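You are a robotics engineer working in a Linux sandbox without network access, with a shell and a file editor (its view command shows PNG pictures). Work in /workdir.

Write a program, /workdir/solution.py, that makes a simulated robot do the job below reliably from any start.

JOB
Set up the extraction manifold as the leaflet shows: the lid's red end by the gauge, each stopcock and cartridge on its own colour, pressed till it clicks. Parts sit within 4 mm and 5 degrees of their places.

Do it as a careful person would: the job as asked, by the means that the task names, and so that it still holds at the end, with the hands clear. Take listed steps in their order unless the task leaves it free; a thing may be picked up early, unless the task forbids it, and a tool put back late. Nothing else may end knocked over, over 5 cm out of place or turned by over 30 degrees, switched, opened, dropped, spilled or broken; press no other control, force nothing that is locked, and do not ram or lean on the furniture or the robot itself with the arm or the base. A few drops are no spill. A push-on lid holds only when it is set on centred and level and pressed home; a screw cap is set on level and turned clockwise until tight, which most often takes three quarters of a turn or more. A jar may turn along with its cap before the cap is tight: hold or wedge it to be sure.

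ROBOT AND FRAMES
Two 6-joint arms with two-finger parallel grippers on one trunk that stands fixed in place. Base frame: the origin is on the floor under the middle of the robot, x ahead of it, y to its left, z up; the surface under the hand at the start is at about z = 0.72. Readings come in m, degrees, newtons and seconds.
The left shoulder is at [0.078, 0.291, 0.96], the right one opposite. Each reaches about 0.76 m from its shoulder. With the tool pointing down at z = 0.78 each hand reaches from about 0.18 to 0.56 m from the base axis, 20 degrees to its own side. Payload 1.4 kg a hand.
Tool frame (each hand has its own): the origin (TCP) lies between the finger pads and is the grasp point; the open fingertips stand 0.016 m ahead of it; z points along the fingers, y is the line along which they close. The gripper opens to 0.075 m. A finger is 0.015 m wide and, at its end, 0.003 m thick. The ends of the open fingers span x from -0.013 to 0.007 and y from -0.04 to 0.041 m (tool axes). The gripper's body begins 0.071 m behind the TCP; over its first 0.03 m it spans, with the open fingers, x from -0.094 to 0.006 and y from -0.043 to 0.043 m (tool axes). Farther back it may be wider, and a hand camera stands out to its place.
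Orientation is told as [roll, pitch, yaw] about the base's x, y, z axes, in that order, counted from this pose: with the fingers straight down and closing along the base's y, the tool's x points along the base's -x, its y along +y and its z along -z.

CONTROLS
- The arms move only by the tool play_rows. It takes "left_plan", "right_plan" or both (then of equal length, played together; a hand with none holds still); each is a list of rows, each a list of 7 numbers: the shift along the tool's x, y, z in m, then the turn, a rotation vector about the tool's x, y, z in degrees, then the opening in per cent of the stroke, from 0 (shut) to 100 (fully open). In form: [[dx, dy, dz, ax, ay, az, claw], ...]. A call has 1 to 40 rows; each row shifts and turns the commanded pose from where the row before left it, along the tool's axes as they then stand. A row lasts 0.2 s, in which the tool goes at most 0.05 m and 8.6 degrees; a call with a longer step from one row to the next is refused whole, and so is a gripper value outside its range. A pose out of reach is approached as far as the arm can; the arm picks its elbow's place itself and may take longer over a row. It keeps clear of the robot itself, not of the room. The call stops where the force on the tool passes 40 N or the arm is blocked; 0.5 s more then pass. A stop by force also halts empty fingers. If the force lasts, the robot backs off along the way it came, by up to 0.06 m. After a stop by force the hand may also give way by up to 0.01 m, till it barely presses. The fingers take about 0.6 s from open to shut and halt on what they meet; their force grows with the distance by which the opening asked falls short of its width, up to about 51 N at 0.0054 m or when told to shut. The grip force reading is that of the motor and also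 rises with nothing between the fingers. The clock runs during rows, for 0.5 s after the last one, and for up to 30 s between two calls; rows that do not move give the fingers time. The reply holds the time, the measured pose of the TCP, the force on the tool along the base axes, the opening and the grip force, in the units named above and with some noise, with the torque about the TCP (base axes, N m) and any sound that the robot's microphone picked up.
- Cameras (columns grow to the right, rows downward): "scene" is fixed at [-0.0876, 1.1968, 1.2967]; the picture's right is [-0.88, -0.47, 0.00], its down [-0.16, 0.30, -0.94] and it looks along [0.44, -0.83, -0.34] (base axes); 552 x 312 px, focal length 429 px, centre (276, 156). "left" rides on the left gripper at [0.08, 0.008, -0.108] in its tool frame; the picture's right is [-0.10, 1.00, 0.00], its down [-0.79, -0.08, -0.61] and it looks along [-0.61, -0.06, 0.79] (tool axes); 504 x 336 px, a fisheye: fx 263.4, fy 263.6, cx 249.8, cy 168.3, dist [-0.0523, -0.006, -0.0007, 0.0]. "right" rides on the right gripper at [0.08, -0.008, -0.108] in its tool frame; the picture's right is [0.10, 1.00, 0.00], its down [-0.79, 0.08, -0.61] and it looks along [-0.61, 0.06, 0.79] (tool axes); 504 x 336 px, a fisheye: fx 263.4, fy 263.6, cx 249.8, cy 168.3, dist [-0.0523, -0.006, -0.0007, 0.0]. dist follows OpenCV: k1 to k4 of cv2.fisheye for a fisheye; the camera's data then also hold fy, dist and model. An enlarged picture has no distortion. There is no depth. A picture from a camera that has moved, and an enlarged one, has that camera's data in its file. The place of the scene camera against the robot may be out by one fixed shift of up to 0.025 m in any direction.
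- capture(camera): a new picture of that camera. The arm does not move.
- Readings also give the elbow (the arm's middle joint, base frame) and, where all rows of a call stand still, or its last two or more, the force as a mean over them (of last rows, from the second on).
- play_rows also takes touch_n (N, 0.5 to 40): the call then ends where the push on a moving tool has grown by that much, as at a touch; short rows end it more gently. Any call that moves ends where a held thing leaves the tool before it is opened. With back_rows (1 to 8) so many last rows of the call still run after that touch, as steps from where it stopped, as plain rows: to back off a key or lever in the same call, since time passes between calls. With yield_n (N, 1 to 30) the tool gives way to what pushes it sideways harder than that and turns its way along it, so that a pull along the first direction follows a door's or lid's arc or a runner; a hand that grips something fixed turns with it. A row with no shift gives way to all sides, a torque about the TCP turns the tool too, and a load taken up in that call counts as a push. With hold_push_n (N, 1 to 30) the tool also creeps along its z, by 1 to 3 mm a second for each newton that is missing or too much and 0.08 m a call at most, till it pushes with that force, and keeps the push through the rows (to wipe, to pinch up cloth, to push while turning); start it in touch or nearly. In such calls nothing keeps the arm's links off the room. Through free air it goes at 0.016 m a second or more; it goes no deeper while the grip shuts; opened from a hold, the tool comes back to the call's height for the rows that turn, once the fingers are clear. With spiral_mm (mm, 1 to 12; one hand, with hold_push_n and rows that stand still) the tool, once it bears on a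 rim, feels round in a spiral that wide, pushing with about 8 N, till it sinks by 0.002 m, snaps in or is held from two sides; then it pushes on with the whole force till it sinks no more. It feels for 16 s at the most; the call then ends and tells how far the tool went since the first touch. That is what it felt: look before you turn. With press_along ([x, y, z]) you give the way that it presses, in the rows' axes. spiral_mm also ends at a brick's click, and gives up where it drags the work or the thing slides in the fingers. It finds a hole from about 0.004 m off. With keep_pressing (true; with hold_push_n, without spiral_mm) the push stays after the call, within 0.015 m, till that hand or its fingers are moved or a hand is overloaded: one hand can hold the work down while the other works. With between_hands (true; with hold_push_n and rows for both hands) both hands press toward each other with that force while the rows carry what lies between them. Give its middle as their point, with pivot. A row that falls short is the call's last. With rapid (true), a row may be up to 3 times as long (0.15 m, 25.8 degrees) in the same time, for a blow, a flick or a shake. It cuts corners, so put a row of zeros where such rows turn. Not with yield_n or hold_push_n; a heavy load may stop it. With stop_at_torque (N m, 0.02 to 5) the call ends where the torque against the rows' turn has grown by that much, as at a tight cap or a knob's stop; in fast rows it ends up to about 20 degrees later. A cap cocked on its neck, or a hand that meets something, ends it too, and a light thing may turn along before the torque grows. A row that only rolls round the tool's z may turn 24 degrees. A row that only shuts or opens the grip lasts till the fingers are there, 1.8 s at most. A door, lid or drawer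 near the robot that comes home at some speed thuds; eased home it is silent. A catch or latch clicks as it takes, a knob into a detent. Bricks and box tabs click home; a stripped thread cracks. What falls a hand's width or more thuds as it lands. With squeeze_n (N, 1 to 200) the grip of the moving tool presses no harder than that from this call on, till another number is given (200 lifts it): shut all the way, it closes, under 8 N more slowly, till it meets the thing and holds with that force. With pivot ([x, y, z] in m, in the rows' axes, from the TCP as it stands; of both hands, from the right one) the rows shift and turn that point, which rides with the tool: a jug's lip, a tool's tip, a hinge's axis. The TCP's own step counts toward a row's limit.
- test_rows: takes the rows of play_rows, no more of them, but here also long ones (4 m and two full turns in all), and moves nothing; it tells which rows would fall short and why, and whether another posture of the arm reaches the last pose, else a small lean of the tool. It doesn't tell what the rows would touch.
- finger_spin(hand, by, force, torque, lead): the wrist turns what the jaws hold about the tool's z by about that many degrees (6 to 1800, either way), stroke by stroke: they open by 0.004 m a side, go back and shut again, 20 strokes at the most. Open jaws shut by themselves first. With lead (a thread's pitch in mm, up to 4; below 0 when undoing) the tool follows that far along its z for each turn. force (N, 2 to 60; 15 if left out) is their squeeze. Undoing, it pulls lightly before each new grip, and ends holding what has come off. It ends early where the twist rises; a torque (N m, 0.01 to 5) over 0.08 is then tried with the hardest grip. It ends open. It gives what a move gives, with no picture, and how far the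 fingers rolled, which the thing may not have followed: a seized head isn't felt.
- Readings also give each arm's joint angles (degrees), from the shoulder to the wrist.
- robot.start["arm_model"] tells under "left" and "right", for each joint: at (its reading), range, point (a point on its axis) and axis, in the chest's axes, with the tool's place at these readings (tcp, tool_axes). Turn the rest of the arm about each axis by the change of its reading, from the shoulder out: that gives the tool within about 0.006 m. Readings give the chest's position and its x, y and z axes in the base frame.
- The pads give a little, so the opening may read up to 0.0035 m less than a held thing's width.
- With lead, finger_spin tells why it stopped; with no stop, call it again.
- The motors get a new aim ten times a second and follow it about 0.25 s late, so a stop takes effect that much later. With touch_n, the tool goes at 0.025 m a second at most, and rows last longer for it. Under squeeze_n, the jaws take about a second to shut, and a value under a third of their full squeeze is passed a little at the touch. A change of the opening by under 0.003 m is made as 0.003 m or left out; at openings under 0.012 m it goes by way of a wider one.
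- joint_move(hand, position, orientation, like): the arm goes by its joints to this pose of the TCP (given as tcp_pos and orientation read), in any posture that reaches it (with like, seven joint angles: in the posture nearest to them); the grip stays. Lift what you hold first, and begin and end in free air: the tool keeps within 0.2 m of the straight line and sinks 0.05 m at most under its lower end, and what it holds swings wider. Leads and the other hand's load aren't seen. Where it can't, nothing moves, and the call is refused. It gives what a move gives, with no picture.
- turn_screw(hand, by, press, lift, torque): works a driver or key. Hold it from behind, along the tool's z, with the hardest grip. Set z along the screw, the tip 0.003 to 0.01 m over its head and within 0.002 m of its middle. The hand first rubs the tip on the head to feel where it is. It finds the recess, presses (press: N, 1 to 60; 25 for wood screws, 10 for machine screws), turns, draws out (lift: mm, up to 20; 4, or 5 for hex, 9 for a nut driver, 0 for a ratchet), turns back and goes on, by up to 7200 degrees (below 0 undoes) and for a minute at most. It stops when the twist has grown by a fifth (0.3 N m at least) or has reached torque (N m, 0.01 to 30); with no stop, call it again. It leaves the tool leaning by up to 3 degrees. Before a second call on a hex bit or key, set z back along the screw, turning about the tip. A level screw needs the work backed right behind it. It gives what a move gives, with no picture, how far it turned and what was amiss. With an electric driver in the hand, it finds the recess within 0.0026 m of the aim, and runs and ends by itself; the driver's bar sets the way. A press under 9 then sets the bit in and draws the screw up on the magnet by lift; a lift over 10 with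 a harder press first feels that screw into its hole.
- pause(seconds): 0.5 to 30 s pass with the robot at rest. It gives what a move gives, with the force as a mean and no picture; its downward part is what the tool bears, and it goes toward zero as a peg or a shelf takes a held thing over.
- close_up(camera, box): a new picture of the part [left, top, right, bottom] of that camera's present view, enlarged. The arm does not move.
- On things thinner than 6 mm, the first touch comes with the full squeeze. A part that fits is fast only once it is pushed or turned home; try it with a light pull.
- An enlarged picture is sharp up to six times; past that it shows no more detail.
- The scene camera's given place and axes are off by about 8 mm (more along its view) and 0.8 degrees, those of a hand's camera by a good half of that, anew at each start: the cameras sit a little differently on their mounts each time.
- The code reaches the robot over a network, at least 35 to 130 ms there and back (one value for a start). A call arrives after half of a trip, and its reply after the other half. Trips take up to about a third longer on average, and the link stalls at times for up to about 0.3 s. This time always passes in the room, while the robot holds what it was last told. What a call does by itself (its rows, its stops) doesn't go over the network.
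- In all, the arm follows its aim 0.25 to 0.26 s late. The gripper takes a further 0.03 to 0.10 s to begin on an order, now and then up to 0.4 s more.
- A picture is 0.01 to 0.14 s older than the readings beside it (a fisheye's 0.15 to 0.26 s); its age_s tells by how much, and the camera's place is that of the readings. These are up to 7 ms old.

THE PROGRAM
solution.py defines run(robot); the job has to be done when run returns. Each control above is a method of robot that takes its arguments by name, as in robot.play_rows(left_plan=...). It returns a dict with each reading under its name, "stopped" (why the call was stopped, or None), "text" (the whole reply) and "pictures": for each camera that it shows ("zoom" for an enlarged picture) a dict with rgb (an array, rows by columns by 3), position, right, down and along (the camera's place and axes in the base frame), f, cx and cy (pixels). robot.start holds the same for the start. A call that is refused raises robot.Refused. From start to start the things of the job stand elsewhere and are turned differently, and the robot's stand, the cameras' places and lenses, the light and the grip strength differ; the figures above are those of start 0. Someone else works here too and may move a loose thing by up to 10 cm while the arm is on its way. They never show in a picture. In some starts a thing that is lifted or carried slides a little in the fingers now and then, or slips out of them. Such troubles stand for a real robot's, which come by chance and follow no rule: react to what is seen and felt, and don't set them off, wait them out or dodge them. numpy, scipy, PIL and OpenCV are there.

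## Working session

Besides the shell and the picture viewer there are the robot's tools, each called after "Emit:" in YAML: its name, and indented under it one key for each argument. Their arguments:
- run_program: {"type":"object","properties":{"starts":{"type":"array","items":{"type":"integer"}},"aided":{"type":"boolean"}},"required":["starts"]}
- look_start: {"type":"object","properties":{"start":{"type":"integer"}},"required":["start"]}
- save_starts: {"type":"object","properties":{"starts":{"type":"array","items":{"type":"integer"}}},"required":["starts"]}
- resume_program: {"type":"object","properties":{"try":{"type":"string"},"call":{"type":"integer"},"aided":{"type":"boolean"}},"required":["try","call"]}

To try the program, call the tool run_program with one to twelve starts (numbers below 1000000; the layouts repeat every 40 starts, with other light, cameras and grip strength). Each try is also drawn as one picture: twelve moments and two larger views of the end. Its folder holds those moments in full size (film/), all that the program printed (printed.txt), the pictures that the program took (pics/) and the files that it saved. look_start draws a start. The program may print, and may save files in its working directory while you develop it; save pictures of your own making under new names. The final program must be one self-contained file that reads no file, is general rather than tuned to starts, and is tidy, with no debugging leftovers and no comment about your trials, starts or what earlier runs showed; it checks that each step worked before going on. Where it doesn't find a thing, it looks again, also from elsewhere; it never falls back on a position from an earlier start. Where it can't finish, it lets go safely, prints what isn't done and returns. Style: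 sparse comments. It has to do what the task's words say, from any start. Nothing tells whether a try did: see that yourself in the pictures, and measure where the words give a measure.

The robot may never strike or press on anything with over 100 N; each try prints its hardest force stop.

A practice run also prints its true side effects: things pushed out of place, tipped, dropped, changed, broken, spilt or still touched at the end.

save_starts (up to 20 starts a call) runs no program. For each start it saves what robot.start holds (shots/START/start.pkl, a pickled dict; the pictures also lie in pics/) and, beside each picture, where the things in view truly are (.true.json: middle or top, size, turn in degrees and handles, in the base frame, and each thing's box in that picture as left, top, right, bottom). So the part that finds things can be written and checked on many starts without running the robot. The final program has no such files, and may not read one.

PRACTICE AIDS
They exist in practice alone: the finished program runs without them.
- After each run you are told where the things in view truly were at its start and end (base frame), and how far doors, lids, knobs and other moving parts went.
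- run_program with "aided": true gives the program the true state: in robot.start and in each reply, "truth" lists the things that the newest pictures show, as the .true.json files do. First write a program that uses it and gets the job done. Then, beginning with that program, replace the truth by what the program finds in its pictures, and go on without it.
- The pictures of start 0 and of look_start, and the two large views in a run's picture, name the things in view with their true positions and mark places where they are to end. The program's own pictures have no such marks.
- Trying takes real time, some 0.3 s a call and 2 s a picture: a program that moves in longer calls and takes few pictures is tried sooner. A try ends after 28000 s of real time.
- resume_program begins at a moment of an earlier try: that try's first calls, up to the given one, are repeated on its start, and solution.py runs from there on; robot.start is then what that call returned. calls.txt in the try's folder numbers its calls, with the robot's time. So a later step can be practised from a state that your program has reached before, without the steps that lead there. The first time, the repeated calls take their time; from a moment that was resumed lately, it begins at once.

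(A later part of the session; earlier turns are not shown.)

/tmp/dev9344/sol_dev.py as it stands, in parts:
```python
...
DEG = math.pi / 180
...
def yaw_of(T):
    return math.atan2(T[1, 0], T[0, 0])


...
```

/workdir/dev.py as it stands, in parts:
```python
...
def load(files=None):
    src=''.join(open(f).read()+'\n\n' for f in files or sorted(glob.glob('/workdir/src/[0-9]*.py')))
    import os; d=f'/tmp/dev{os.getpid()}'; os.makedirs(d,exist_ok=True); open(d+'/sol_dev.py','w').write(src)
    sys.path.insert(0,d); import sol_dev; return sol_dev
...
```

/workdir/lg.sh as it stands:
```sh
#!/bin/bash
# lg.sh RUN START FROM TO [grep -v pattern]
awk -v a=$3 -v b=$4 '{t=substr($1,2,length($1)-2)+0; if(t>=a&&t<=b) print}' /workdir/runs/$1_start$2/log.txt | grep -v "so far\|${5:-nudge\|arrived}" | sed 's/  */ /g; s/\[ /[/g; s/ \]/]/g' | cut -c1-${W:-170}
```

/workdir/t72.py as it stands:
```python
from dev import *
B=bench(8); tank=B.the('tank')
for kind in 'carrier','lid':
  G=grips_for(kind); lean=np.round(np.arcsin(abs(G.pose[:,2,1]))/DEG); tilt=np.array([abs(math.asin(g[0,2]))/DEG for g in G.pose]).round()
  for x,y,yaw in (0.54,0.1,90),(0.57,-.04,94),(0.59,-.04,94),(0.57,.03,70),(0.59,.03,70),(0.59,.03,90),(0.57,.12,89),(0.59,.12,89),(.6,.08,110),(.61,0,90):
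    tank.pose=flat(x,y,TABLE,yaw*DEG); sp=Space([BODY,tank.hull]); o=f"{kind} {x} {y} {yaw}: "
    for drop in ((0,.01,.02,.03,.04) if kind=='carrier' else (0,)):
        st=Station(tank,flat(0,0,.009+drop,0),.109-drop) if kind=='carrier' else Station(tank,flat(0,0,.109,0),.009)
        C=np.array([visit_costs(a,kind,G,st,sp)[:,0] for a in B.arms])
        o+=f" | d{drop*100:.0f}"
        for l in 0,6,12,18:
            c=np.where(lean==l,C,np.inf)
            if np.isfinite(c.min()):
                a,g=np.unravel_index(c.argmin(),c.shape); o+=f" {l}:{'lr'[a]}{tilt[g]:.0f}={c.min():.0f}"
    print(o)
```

```bash
cd /workdir && cat dev.py | head -80; cat mock.py | head -120; cat t51.py
```

```text
import sys,glob,pickle,types,time,json
import numpy as np
np.set_printoptions(precision=3,suppress=True,linewidth=200)
def load(files=None):
    src=''.join(open(f).read()+'\n\n' for f in files or sorted(glob.glob('/workdir/src/[0-9]*.py')))
    import os; d=f'/tmp/dev{os.getpid()}'; os.makedirs(d,exist_ok=True); open(d+'/sol_dev.py','w').write(src)
    sys.path.insert(0,d); import sol_dev; return sol_dev
S=load(); globals().update({k:v for k,v in vars(S).items() if not k.startswith('__')})
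from mont import mont
def survey(s,run='009'):
    log,start=pickle.load(open(f'/workdir/runs/{run}_start{s}/survey.pkl','rb'))
    robot=types.SimpleNamespace(start=start)
    A={sd:Arm(robot,sd) for sd in SIDES}
    V=[View(start['pictures'][sd],A[sd]) for sd in SIDES]
    for l in log:
        a=A[l['side']]; a.motor,a.way,a.gap=l['motor'],l['way'],l['gap']; V.append(View(l['pic'],a))
    return A,V
def show(ims,name,cols=2,scale=1.0): mont([np.ascontiguousarray(i[...,::-1]) if i.ndim==3 else cv2.cvtColor(i,cv2.COLOR_GRAY2BGR) for i in ims],f'/workdir/v/{name}.png',cols,scale)
def calibrated(s,run='009',extra=None):
    A,V=survey(s,run)
    Z=[]
    if extra:
        for l in pickle.load(open(f'/workdir/runs/{extra}_start{s}/log.pkl','rb')):
            a=A[l['side']]; a.read(l['r']); a.way=np.sign(l['qc']-a.motor)*0.7
            Z+=[View(z,a) for z in l['zooms']]; 
            V.append(View(l['pic'],a)); V[-1].zooms=Z[len(Z)-len(l['zooms']):]
    pts=calibrate(list(A.values()),V)
    for v in V:
        for z in getattr(v,'zooms',[]): z.place(v.q-v.motor-v.arm.wind(v.motor,v.way))
    for a in A.values(): a.cast=bench_cast([v for v in V if v.arm is a])
    return (A,V,pts,Z) if extra else (A,V,pts)
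def draw(view,things,others=(),scale=1,crop=None,reach=.002):
    im=cv2.resize(view.rgb,None,fx=scale,fy=scale,interpolation=cv2.INTER_CUBIC); allp=[]
    m=cv2.resize(view.mask,None,fx=scale,fy=scale,interpolation=cv2.INTER_NEAREST); cv2.drawContours(im,cv2.findContours(m,1,1)[0],-1,(0,120,255),1)
    for o in outlines_of(list(things),view,list(others),reach):
        allp.append(o.pixels)
        for p,s in zip(o.pixels,o.scores()):
            cv2.circle(im,np.round(((p+.5)*scale-.5)*8).astype(int),6,(0,255,255) if s>.3 else (255,0,255),-1,cv2.LINE_AA,3)
    if crop:
        if not allp: return None
        p=np.concatenate(allp)*scale; c=(p.min(0)+p.max(0))/2
        im=cv2.getRectSubPix(im,(crop,crop),tuple(np.round(c)))
    return im
def ortho(v,T,w,h,res):
    X,Y=np.meshgrid(np.arange(-w,w,res),np.arange(h,-h,-res)); return sample(v.rgb,v.project(apply(T,np.stack([X,Y,0*X],-1))))
def bench(s,fresh=False):
    import os
    f=f'/workdir/cache/bench{s}.pkl'; os.makedirs('/workdir/cache',exist_ok=True)
    A,V=survey(s); B=Bench.__new__(Bench); B.robot=None; B.arms=list(A.values()); B.things=[]; B.posts=[]; B.arms[0].other,B.arms[1].other=B.arms[::-1]
    if fresh or not os.path.exists(f):
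        B.interpret(V); pickle.dump((B.things,B.posts,[(a.offset,a.mount,a.base,a.cast) for a in B.arms]),open(f,'wb'))
    B.things,B.posts,ar=pickle.load(open(f,'rb'))
    B.marks=np.array([p.pose[0,:3,3]+(p.size[0,2]-.01)*EZ for p in B.posts]).reshape(-1,3)
    for a,x in zip(B.arms,ar): a.offset,a.mount,a.base,a.cast=x
    for v in V: v.place()
    B.views=V; B.outline=cv2.convexHull(np.float32([t.corners[:, :2] for t in B.things]).reshape(-1, 2))[:, 0]
    return B
def fits(run):
    out={}
    with open(f'/workdir/runs/{run}/fits.pkl','rb') as f:
        while True:
            try: d=pickle.load(f)
            except EOFError: return out
            out[d['n']]=d
def case(d):
    V=[]
    for w in d['views']:
        v=View.__new__(View); v.rgb=cv2.imdecode(w['png'],1); v.lens=Lens.__new__(Lens); v.lens.__dict__.update(w['lens'])
        a=v.arm=Arm.__new__(Arm); a.__dict__.update({k:w[k] for k in('side','mount','cast','base','offset')})
        v.__dict__.update({k:w[k] for k in('motor','way','gap','q','pose')}); v.other_arm=w.get('other_arm',(np.zeros((0,3)),np.zeros(0))); V.append(v)
    mk=lambda t:Thing(**{k:x for k,x in t.items() if k in Thing.__dataclass_fields__})
    th=d['thing']
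    return ([mk(t) for t in th] if isinstance(th,list) else mk(th)),V,[mk(t) for t in d['others']]
# kinematic stand-in for the robot: checks logic and planning only
from dev import *
import sol_dev as M
class Robot:
    class Refused(Exception): pass
    def __init__(s,job):
        s.job=job; s.T={a.side:a.aim_pose.copy() for a in job.arms}; s.t=0; s.pics=0; s.calls=0; s.gap={k:.075 for k in SIDES}; s.text=''
        s.q={a.side:a.motor.copy() for a in job.arms}; s.rng=np.random.default_rng(0)
    def reply(s):
        r={'stopped':None,'text':s.text,'time_s':s.t}; s.text=''
        for k,q in s.q.items():
            r[k+'_joint angles']=np.insert(q,2,0)/DEG; r[k+'_tcp_pos']=fk(k,q)[:3,3]; r[k+'_finger_gap']=s.gap[k]; r[k+'_ft_force']=np.zeros(3)
        return r
    def play_rows(s,left_plan=None,right_plan=None,**k):
        for a,p in zip(s.job.arms,(left_plan,right_plan)):
            if p:
                assert len(p)<=40
                for r in p:
                    assert norm(r[:3])<=.05 and norm(r[3:6])<=8.6
                    s.T[a.side]=s.T[a.side]@pose(rot(np.array(r[3:6])*DEG),r[:3])
                    aim=ik(a.side,s.T[a.side])[0]; q=s.q[a.side]
                    aim=aim-(a.weight*a.jacobian(q,a.tip)[2]/STIFFNESS if a.weight else 0)
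                    F=DRAG+DRAG_PER_NM*abs(gravity_torque(a.side,q))
                    s.q[a.side]=np.where(abs(aim-q)>F+.02*DEG,aim-np.sign(aim-q)*(F-s.rng.random(6)*SCATTER[0]),q)
                    q=s.q[a.side]; low=lambda:apply(a.fk(q+a.wind(q,a.way)),TIP_CORNERS)[:,2].min()-TABLE+.0005
                    if low()<0: q[1]-=low()/a.jacobian(q,PADS)[2,1]
                if abs(ik(a.side,s.T[a.side])[0]-a.aim).max()>.01 and len(p)<40: M.note('TROUBLE',f'DESYNC {a.side} {(a.aim/DEG).round()} {(ik(a.side,s.T[a.side])[0]/DEG).round()}')
                s.gap[a.side]=p[-1][6]*.00075 or a.width; n=len(p)
        s.t+=.2*n+.6; s.calls+=1; return s.reply()
def job_for(s,quiet=True):
    B=bench(s); J=Job.__new__(Job); J.__dict__.update(B.__dict__)
    for a,q in zip(J.arms,(SURVEY[-1],SURVEY[0])): a.motor=q.copy(); a.aim=q.copy(); a.aim_pose=fk(a.side,q); a.gap=.075; a.adrift=False
    R=J.robot=Robot(J)
    for a in J.arms: a.robot=R
    class V:
        def __init__(v,arm): v.arm=arm; v.pose=np.eye(4)
        def moved(v,c): return v
    def zoom(arm,*a): R.pics+=1; return V(arm)
    J.zoom=zoom
    M.fit_all=lambda groups,priors,views,*a,**k: [Fit(replace(g[0]),np.eye(4),[np.ones(100)],views) for g in groups]; M.best_roll=lambda t,*a:t
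    M.note_fit=M.note_checkpoint=M.note_nudge=lambda *a:None
    M.note_reply=lambda r,p:M.DEV.update(t=r['time_s'])
    def search(thing,holes=()): thing.lost=False; M.note('SEARCH')
    J.search=search
    def press(arm,goal,push,at,rows=3):
        if push[2]<-13: R.text='snap'
        return PRESS(arm,goal,0*push,at,rows)
    M.Arm.press=press
    if quiet: M.note=lambda *a:None
    return J
PRESS=Arm.press
if __name__=='__main__':
    J=job_for(int(sys.argv[1]),False)
    [J.place(J.members(k)[3:4] or J.members(k)) for k in STEPS]; print(J.robot.pics,J.robot.calls,time.process_time())
from mock import *
for s in map(int,sys.argv[1:]):
    J=job_for(s); out=[]; t0=time.process_time()
    def nt(*a):
        n=len(out)
        if a[0]=='==': out.append(' |'+''.join(w[0] for w in str(a[1]).split()))
        if a[0]=='leg': out.append(f" {a[1][0]}{a[2]:.0f}t{a[4]:.0f}")
        if a[0]=='seat' and a[1]>5: out.append(f" SEAT{a[1]:.0f}")
        if a[0]=='press' and a[1]==7: out.append(f"P{a[2]:.0f}")
        if a[0]=='shoved': out.append(f" SHOVE{a[2]*1000:.0f}")
        if a[0]=='STUCK': out.append("?")
        if a[0]=='TROUBLE' and out.count(f" [{a[1]}]")<2: out.append(f" [{a[1]}]")
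    M.note=nt
    try:
        for k in STEPS: J.place(J.members(k))
        J.park()
    except Failed as e: out.append(f" FAILED {e}")
    print(s,f"t{J.robot.t:.0f} pics{J.robot.pics} cpu{time.process_time()-t0:.0f}",''.join(out)[:900],flush=True)
```

```bash
cd /workdir && cat > t90.py <<'E'
from dev import *
for s in range(20):
    fs=sorted(glob.glob(f'runs/01[5-9]_start{s}/cp_*.pkl'),key=lambda f:(-int(f[5:8]),float(f.split('cp_')[1][:-4])))
    if not fs: print(s); continue
    st=pickle.load(open(fs[0],'rb')); o=f"{s} {fs[0][5:8]} "
    for t in st['things']:
        if t['kind'] in('tank','lid','carrier'): o+=f" {t['kind']} {t['pose'][0,3]:.3f} {t['pose'][1,3]:.3f} {yaw_of(t['pose'])/DEG:.0f} |"
    print(o)
E
python3 t90.py; python3 t72.py; ./lg.sh 019 8 50 600 | grep -E "leg|seat|hold|WENT|LIDTEST|TROUBLE|OFFSET" | cut -c1-200 | head -50
```

```text
0 018  lid 0.632 -0.125 140 | carrier 0.525 0.354 83 | tank 0.520 0.143 1 |
1 018  lid 0.687 -0.015 -91 | carrier 0.565 0.493 105 | tank 0.470 0.174 180 |
2 018  lid 0.638 -0.186 -168 | carrier 0.546 0.436 87 | tank 0.418 0.144 175 |
3 018  lid 0.650 -0.085 -10 | carrier 0.561 0.510 89 | tank 0.437 0.224 161 |
4 018  lid 0.649 -0.151 4 | carrier 0.545 0.472 76 | tank 0.454 0.143 177 |
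5 019  lid 0.628 -0.175 -69 | carrier 0.590 0.521 103 | tank 0.477 0.190 -8 |
6 019  lid 0.647 -0.208 -99 | carrier 0.578 0.395 97 | tank 0.540 0.103 90 |
7 019  lid 0.641 -0.113 -154 | carrier 0.540 0.443 85 | tank 0.441 0.226 2 |
8 019  lid 0.684 -0.395 -85 | carrier 0.551 0.318 15 | tank 0.573 -0.044 94 |
9 019  lid 0.679 -0.362 92 | carrier 0.537 0.224 101 | tank 0.508 -0.056 -88 |
10 018  lid 0.606 -0.095 -53 | carrier 0.523 0.532 91 | tank 0.428 0.243 -173 |
11 018  lid 0.629 -0.099 -111 | carrier 0.590 0.516 79 | tank 0.469 0.166 -180 |
12 019  lid 0.582 -0.212 -118 | carrier 0.477 0.441 129 | tank 0.501 0.107 -90 |
13 019  lid 0.666 -0.307 -99 | carrier 0.508 0.356 72 | tank 0.602 0.019 -109 |
14 019  lid 0.724 -0.235 -116 | carrier 0.531 0.383 82 | tank 0.597 0.092 87 |
15
16 019  lid 0.662 -0.032 -82 | carrier 0.596 0.547 82 | tank 0.457 0.256 175 |
17 019  lid 0.585 -0.226 -89 | carrier 0.504 0.376 68 | tank 0.545 0.075 -82 |
18 019  lid 0.681 -0.011 -115 | carrier 0.547 0.588 100 | tank 0.452 0.275 14 |
19 019  lid 0.578 -0.193 -86 | carrier 0.535 0.431 87 | tank 0.546 0.149 75 |
carrier 0.54 0.1 90:  | d0 0:l40=1 6:l30=5 | d1 0:l40=1 6:l20=1 12:l10=5 | d2 0:l50=0 6:l30=0 12:l10=1 18:l20=3 | d3 0:l50=0 6:r55=0 12:l20=0 18:l10=0 | d4 0:l50=0 6:r55=0 12:r55=0 18:r40=0
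carrier 0.57 -0.04 94:  | d0 | d1 0:l55=2 6:l50=3 | d2 0:l55=1 6:l50=1 12:r40=2 18:r20=3 | d3 0:l55=1 6:l55=0 12:l50=0 18:r20=0 | d4 0:l55=1 6:l55=0 12:l55=0 18:l40=0
carrier 0.59 -0.04 94:  | d0 | d1 | d2 6:l55=2 12:l50=8 18:r30=5 | d3 6:l55=1 12:l50=0 18:r40=1 | d4 6:l55=1 12:l55=0 18:l50=0
carrier 0.57 0.03 70:  | d0 0:r40=2 6:r40=7 | d1 0:r50=0 6:r40=2 | d2 0:r50=0 6:r40=0 12:r40=2 18:r30=4 | d3 0:r55=0 6:r50=0 12:r40=0 18:r30=0 | d4 0:r55=0 6:r55=0 12:r55=0 18:r30=0
carrier 0.59 0.03 70:  | d0 0:r50=4 | d1 0:r50=0 6:r50=3 | d2 0:r50=0 6:r50=1 12:r40=2 | d3 0:r55=0 6:r50=0 12:r40=0 18:r40=1 | d4 0:r55=0 6:r55=0 12:r55=0 18:r40=0
carrier 0.59 0.03 90:  | d0 | d1 | d2 6:l55=3 12:l40=3 18:l30=5 | d3 6:l55=2 12:l50=0 18:l30=1 | d4 6:l55=2 12:l55=0 18:r50=0
carrier 0.57 0.12 89:  | d0 6:l40=8 | d1 6:l40=3 12:l10=7 | d2 6:l40=1 12:l30=1 18:l20=3 | d3 6:l55=0 12:l30=0 18:l10=0 | d4 6:l55=0 12:l30=0 18:r55=0
carrier 0.59 0.12 89:  | d0 | d1 | d2 12:l30=1 18:l20=3 | d3 12:l40=1 18:l20=0 | d4 12:l50=0 18:l20=0
carrier 0.6 0.08 110:  | d0 0:l40=1 6:l40=7 | d1 0:l50=0 6:l40=2 | d2 0:l50=0 6:l40=0 12:l30=1 18:l20=3 | d3 0:l55=0 6:l50=0 12:l30=0 18:l30=0 | d4 0:l55=0 6:l55=0 12:l55=0 18:l30=0
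carrier 0.61 0 90:  | d0 | d1 | d2 | d3 18:l50=3 | d4 18:l55=0
lid 0.54 0.1 90:  | d0 0:l40=0 6:r55=0 12:r50=0 18:r50=0
lid 0.57 -0.04 94:  | d0 0:l55=0 6:l55=0 12:l50=0 18:l40=0
lid 0.59 -0.04 94:  | d0 6:l55=0 12:l55=0 18:l50=0
lid 0.57 0.03 70:  | d0 0:r55=0 6:r55=0 12:r55=0 18:r55=0
lid 0.59 0.03 70:  | d0 0:r55=0 6:r55=0 12:r55=0 18:r50=0
lid 0.59 0.03 90:  | d0 6:l55=0 12:r55=0 18:r50=0
lid 0.57 0.12 89:  | d0 0:l55=1 6:l40=0 12:r55=0 18:r55=0
lid 0.59 0.12 89:  | d0 6:l50=1 12:l40=0 18:l20=0
lid 0.6 0.08 110:  | d0 0:l50=0 6:l55=0 12:l55=0 18:l30=0
lid 0.61 0 90:  | d0 12:l55=1 18:l50=0
[68] fit3 hold carrier q0.80 [-1.19 -0.19 0.37] [0.28 0. -0.16]
[68] seat 0.2116 None -60 0
[83] leg left 5.4 tilt 55 [-30.01 -0.51 68.61] w0.032 to tank [0.57 -0.04 0.76]
[96] fit6 hold carrier q0.79 [0.24 0.21 -0.43] [0.08 0.3 0.42]
[96] seat 3.357 tank 180 0.03
[117] fit8 hold carrier q0.85 [1.81 0.2 -0.59] [0.33 -3.8 -0.08]
[117] WENT IN carrier
[135] fit10 hold carrier q0.81 [0.29 0.11 0.12] [-0.06 -0.29 0.04]
[135] WENT IN carrier
[178] leg right 7.931 tilt 30 [-7.02 -1.8 37.69] w0.028 to tank [0.58 -0.09 0.84]
[192] fit16 hold lid q0.76 [1.17 1.16 -0.25] [0.15 -3.16 -0.03]
[192] seat 0.1309 tank -75 0
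[207] leg right 2.289 tilt 40 [-8.41 1.52 36.9] w0.028 to tank [0.57 -0.04 0.83]
[221] fit19 hold lid q0.74 [-0.85 -1.4 -0.88] [-1.14 -0.05 0.39]
[221] seat 0.4972 tank 0 0
[251] fit21 hold lid q0.71 [1.78 0.71 -0.82] [2.54 -8.33 -0.09]
[251] LIDTEST [12.55 20.97] [9.55 -22.16 12.18] [10.74 -26.31 11.79] [-13.68 -3.99 0.43]
[283] fit23 hold lid q0.72 [-0.2 -1. 0.33] [-3.84 0.5 0.17]
[283] LIDTEST [1.07 14.81] [5.92 -3.81 14.75] [3.88 -3.36 14.99] [-4.42 -1.19 0.75]
[298] TROUBLE the hand is far from its aim [0.54 -0.05 0.86]
[299] seat 10.67 tank -45 0
[313] leg right 2.714 tilt 40 [-8.41 1.52 36.9] w0.028 to tank [0.58 -0.04 0.83]
[323] fit27 hold lid q0.74 [0.93 -1.05 -0.55] [-2.14 -2.23 0.41]
[323] seat 2.918 tank 0 0
[330] seat 0.8653 tank 0 0
[332] seat 0.5286 tank 0 0
[355] fit31 hold lid q0.71 [0.84 -0.07 -0.54] [-0.13 -4.67 0.4]
[355] LIDTEST [9.19 7.51] [-0.4 2.48 3.9] [-0.62 0.35 3.39] [-4. 0.03 0.2]
[381] fit33 hold lid q0.71 [0.54 -0.26 0.08] [-1.54 -2.51 -0.72]
[381] LIDTEST [6.14 1.37] [7.84 -5.19 8.41] [7.08 -6.41 8.52] [-4.08 0.17 0.37]
[410] fit35 hold lid q0.64 [0.31 -1.15 0.1] [-3.89 -1.54 -0.82]
[410] LIDTEST [20.32 21.79] [1.17 -28.55 42.71] [-1.14 -29.14 42.86] [-11.44 1.15 -0.41]
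[410] TROUBLE the lid did not go in [0.61 -0.04 0.89]
[410] seat 10.69 tank -30 0
[424] leg right 2.538 tilt 40 [-8.41 1.52 36.9] w0.028 to tank [0.58 -0.04 0.83]
[436] fit38 hold lid q0.70 [1.02 -1.39 -0.81] [-1.8 -3.01 0.41]
[436] seat 1.612 tank 0 0
[442] seat 0.6073 tank 0 0
[468] fit41 hold lid q0.73 [1.74 0.72 0.97] [2.76 -9.68 -0.14]
[468] LIDTEST [12.39 20.99] [8.67 -18.93 8.02] [9.87 -23.43 9.43] [-13.86 -3.7 -0.14]
[501] fit43 hold lid q0.69 [-0.17 -1.25 0.22] [-4.78 1.03 -0.43]
[501] LIDTEST [4.67 1.61] [-4.18 -1.22 11.49] [-6.73 -0.61 11.66] [-7.1 2.09 -0.12]
[533] fit45 hold lid q0.66 [0.07 -0.84 0.09] [-2.61 -0.09 0.13]
[533] LIDTEST [4.49 3.63] [0.76 30.98 17.35] [-0.81 31.02 17.41] [3.48 -0.79 -0.21]
[533] TROUBLE the lid did not go in [0.55 -0.05 0.86]
[536] seat 10.69 tank -30 0
[549] leg right 2.499 tilt 40 [-8.41 1.52 36.9] w0.028 to tank [0.58 -0.04 0.83]
[560] fit48 hold lid q0.72 [1.55 -1.16 -1.27] [-2.33 -4.69 0.42]
[560] seat 9.067 tank -60 0
[570] leg right 2.772 tilt 40 [-8.41 1.52 36.9] w0.028 to tank [0.58 -0.04 0.83]
```

```bash
cd /workdir && cat ed.py build.py; sed -n 1,147p src/35_shapes.py | grep -n "class Thing" -A62
```

```text
def sub(f,a,b,n=1):
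    f='/workdir/src/'+f if not f.startswith('/') else f
    import glob; f=glob.glob(f+'*')[0]
    s=open(f).read(); assert a in s,(f,a); open(f,'w').write(s.replace(a,b) if n==0 else s.replace(a,b,n))
def between(f,a,b,new):
    import glob; f=glob.glob(('/workdir/src/'+f if not f.startswith('/') else f)+'*')[0]
    s=open(f).read(); i=s.index(a); j=s.index(b,i+len(a)) if b else len(s); open(f,'w').write(s[:i]+new+s[j:])
import sys,glob,re
files=sorted(glob.glob('/workdir/src/[0-8]*.py'))
src='\n\n'.join(open(f).read().rstrip('\n')+'\n' for f in files)
if sys.argv[1]=='final':
    src=re.sub(r'(?m)^\s*note(_\w+)?\(.*\)\n','',src)
else:
    src+='\n\n'+open('/workdir/src/90_dev.py').read()+'\n\n'+open(f'/workdir/exp/{sys.argv[1]}.py').read()
compile(src,'solution.py','exec'); open('/workdir/solution.py','w').write(src); print(len(src.splitlines()),'lines')
```

```bash
cd /workdir && sed -n 120,257p src/40_fit.py; python3 - <<'E'
import json,glob
f=sorted(glob.glob('shots/0/pics/*.true.json'))[0]
d=json.load(open(f)); print(str(d)[:900])
E
```

```text
        return miss[chosen], score[chosen]

    def scores(self, pixels=None):
        return self.misses(self.pixels if pixels is None else pixels, 2 + 0.00015 * self.scale)[1]

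    def agreement(self, changes, blur):
        """For each rigid change of the thing, the summed strength of the blurred picture's steps under its edges."""
        few, width = slice(None, None, len(self) // 70 + 1), max(blur * self.scale, 1.2)
        image = cv2.blur(self.view.balanced, (int(0.75 * width) * 2 + 1,) * 2)
        pixels = self.view.project(self.points[few] @ changes[:, :3, :3].transpose(0, 2, 1) + changes[:, None, :3, 3])
        inside, outside = (sample(image, pixels + side * width * self.normal[few]) for side in (-1, 1))
        strength = edge_strength(*self.paint[:, few], hsv_of(inside), hsv_of(outside), norm(outside - inside) * 0.7)
        return len(self) * (strength * self.view.sees(pixels)).mean(1)


def spread_matrix(shift, spin, frame=np.eye(3)):
    """The information in a guess of a pose that is good to these shifts and turns along the frame's axes."""
    B = np.kron(np.eye(2), frame)
    return B @ np.diag(np.r_[np.ones(3) * shift, np.ones(3) * spin] ** -2.0) @ B.T


def outlines_of(group, view, others, reach=0.0):
    outlines = [Outline(t, view, others + [u for u in group if u is not t], reach) for t in group]
    return [o for o in outlines if len(o)]


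def likeliest(group, prior, views, others):
    """The rigid change of these things, among many drawn from the prior, that best lays their edges on those seen."""
    outlines = [o for view in views for o in outlines_of(group, view, others)]
    spread, leaders = np.linalg.cholesky(inv(prior)), np.zeros((6, 6))
    for count, shrink, blur in (600, 1.2, 0.002), (240, 0.35, 0.0012), (120, 0.12, 0.0007):
        trials = np.tile(leaders, (count // 6, 1)) + shrink * DRAWS[:count]
        changes = motion(trials @ spread.T, group[0].centre)
        score = sum(o.agreement(changes, blur) for o in outlines) / (sum(map(len, outlines)) + 30) - 0.004 * norm(trials) ** 2
        leaders = trials[np.argsort(-score)[:6]]
    return changes[score.argmax()]


@dataclass
class Fit:
    thing: Thing
    change: np.ndarray
    scores: list
    views: list

    @property
    def count(self):
        return sum(map(len, self.scores))

    @property
    def quality(self):
        return sum(s.sum() for s in self.scores) / (self.count + 5)


STEADY, FIXED, LOOSE = (spread_matrix(*spread) for spread in ((0.0003, 0.001), (1e-6, 1e-6), (0.003, 0.012)))


def fit_all(groups, priors, views, others, reach, changes=None):
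    """Moves rigid groups of things, and the cameras, till the things' edges lie on those in the views.

    The priors, and the changes to begin from, are those of the groups and then those of the views."""
    n, centres = len(groups), [group[0].centre for group in groups] + [view.eye for view in views]
    changes = np.array(changes or [np.eye(4)] * len(centres))
    for near in reach, reach / 2.5, reach / 6:
        placed, begun, outlines = [[t.moved(c) for t in group] for group, c in zip(groups, changes)], inv(changes), []
        for k, i in product(range(n), range(n, len(centres))):
            rest = others + [t for group in placed if group is not placed[k] for t in group]
            outlines += [(k, i, o) for o in outlines_of(placed[k], views[i - n].moved(changes[i]), rest, 1.5 * near)]
        for blur in near * np.array([1, 0.8, 0.6, 0.45]):
            H, scores = np.zeros((6 * len(centres),) * 2), [[np.zeros(0) for _ in views] for _ in groups]
            g = -np.concatenate([prior @ twist_of(*at) for prior, *at in zip(priors, changes, centres)])
            pivots, now = [apply(*at) for at in zip(changes, centres)], [v.moved(c) for v, c in zip(views, changes[n:])]
            for k, prior in enumerate(priors):
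                H[6 * k:6 * k + 6, 6 * k:6 * k + 6] = prior
            for k, i, o in outlines:
                view, P = now[i - n], apply(changes[k] @ begun[k], o.points)
                pixels = view.project(P)
                miss, score = o.misses(pixels, max(blur * o.scale, 1.2 + 0.0001 * o.scale))
                scores[k][i - n] = np.r_[scores[k][i - n], o.scores(pixels)]
                move = np.einsum("ni,nij->nj", o.normal, view.lens.slope(view.local(P))) @ view.pose[:3, :3].T
                J = np.hstack([move, cross(P - pivots[k], move), -move, cross(pivots[i] - P, move)])
                weight = score / (0.6 + 0.0001 * o.scale) ** 2 / (1 + len(P) / 60)
                both = np.r_[6 * k:6 * k + 6, 6 * i:6 * i + 6]
                H[np.ix_(both, both)] += J.T @ (J * weight[:, None])
                g[both] += J.T @ (miss * weight)
            changes = np.array([motion(*step) for step in zip(np.linalg.solve(H, g).reshape(-1, 6), pivots)]) @ changes
    return [Fit(group[0].moved(change), change, s, now) for group, change, s in zip(groups, changes, scores)]


def fit(group, prior, views, others, reach, start=np.eye(4)):
    """The last view is taken to be right, unless there are many."""
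    plays = [STEADY] * (len(views) - 1) + [STEADY if len(views) > 3 else FIXED]
    return fit_all([group], [prior] + plays, views, others, reach, [start] + [np.eye(4)] * len(views))[0]


def best(fits):
    return max(fits, key=lambda found: found.quality, default=None)


def locate(group, prior, views, others):
    """The better of two fits: from where the things are thought to be, and from the likeliest place round there."""
    found = fit(group, prior, views, others, 0.003)
    if found.quality < 0.75:
        found = best([found, fit(group, prior, views, others, 0.002, likeliest(group, prior, views, others))])
    return found


def best_roll(stopcock, views, others):
    """The stopcock turned about its axis to where its handle shows, or at least isn't missed."""
    def pale_patches(view):
        """Rays to the barrel, and how much more they look white than coloured."""
        points = apply(stopcock.pose, BARREL)
        rays, pixels = unit(points - view.eye), view.project(points)
        facing = -(rays * unit(apply(stopcock.pose, BARREL * (1, 1, 0)) - stopcock.at())).sum(1)
        seen = (facing > 0.45) & view.sees(pixels) & in_sight(points, view.eye, *view.other_arm)
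        hsv = hsv_of(sample(view.balanced, pixels))
        return rays, seen * facing * (2 * likeness(PALE, hsv) - 1)

    def worth(place):
        guess, total = replace(stopcock, pose=place), -abs(spin_between(stopcock.pose, place))
        handle = guess.solids.paint == PALE
        for view, (rays, pale) in zip(views, patches):
            total += pale[guess.solids[handle].cast(view.eye, rays)[0] < norm(stopcock.centre - view.eye)].sum()
            for o in outlines_of([guess], view, others, 0.0012):
                total += (o.misses(o.pixels, 2 + 0.0006 * o.scale)[1] - 0.35)[handle[o.k]].sum()
        return total

    patches = [pale_patches(view) for view in views]
    places = stopcock.pose @ pose(turn(2, np.arange(-180, 180, 12) * DEG))
    return replace(stopcock, pose=max(places[places[:, 2, 1] < 0.3], key=worth))


def pinpoint(group, prior, views, others):
    """Like locate, with any turn of a stopcock about its axis."""
    found = locate(group, prior, views, others)
    if group[0].kind == "stopcock":
        found = fit([best_roll(found.thing, views, others)], prior, views, others, 0.002)
    return found
{'time_s': 0.0, 'things': [{'name': 'vacuum tank', 'centre': [0.518, 0.132, 0.779], 'size': [0.264, 0.122, 0.118], 'yaw': 0.0, 'tilt': 0, 'foot_top_z': [0.72, 0.838], 'box': [191, 129, 277, 276]}, {'name': 'vial carrier', 'centre': [0.533, 0.354, 0.753], 'size': [0.228, 0.084, 0.067], 'yaw': -98.0, 'tilt': 0, 'foot_top_z': [0.72, 0.787], 'handles': [[0.533, 0.354, 0.781]], 'box': [294, 164, 414, 223]}, {'name': 'collection vial', 'centre': [0.32, 0.447, 0.773], 'size': [0.016, 0.016, 0.092], 'yaw': -79.0, 'tilt': 0, 'foot_top_z': [0.727, 0.819], 'box': [424, 86, 456, 116]}, {'name': 'collection vial', 'centre': [0.328, 0.408, 0.773], 'size': [0.016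, 0.016, 0.092], 'yaw': -79.0, 'tilt': 0, 'foot_top_z': [0.727, 0.819], 'box': [405, 88, 438, 119]}, {'name': 'collection vial', 'centre': [0.335, 0.369, 0.773], 'size': [0.016, 0.016, 0.092], 'yaw': -79.0, 'tilt': 0, 'foot_top_z': [0.727, 0.81
```

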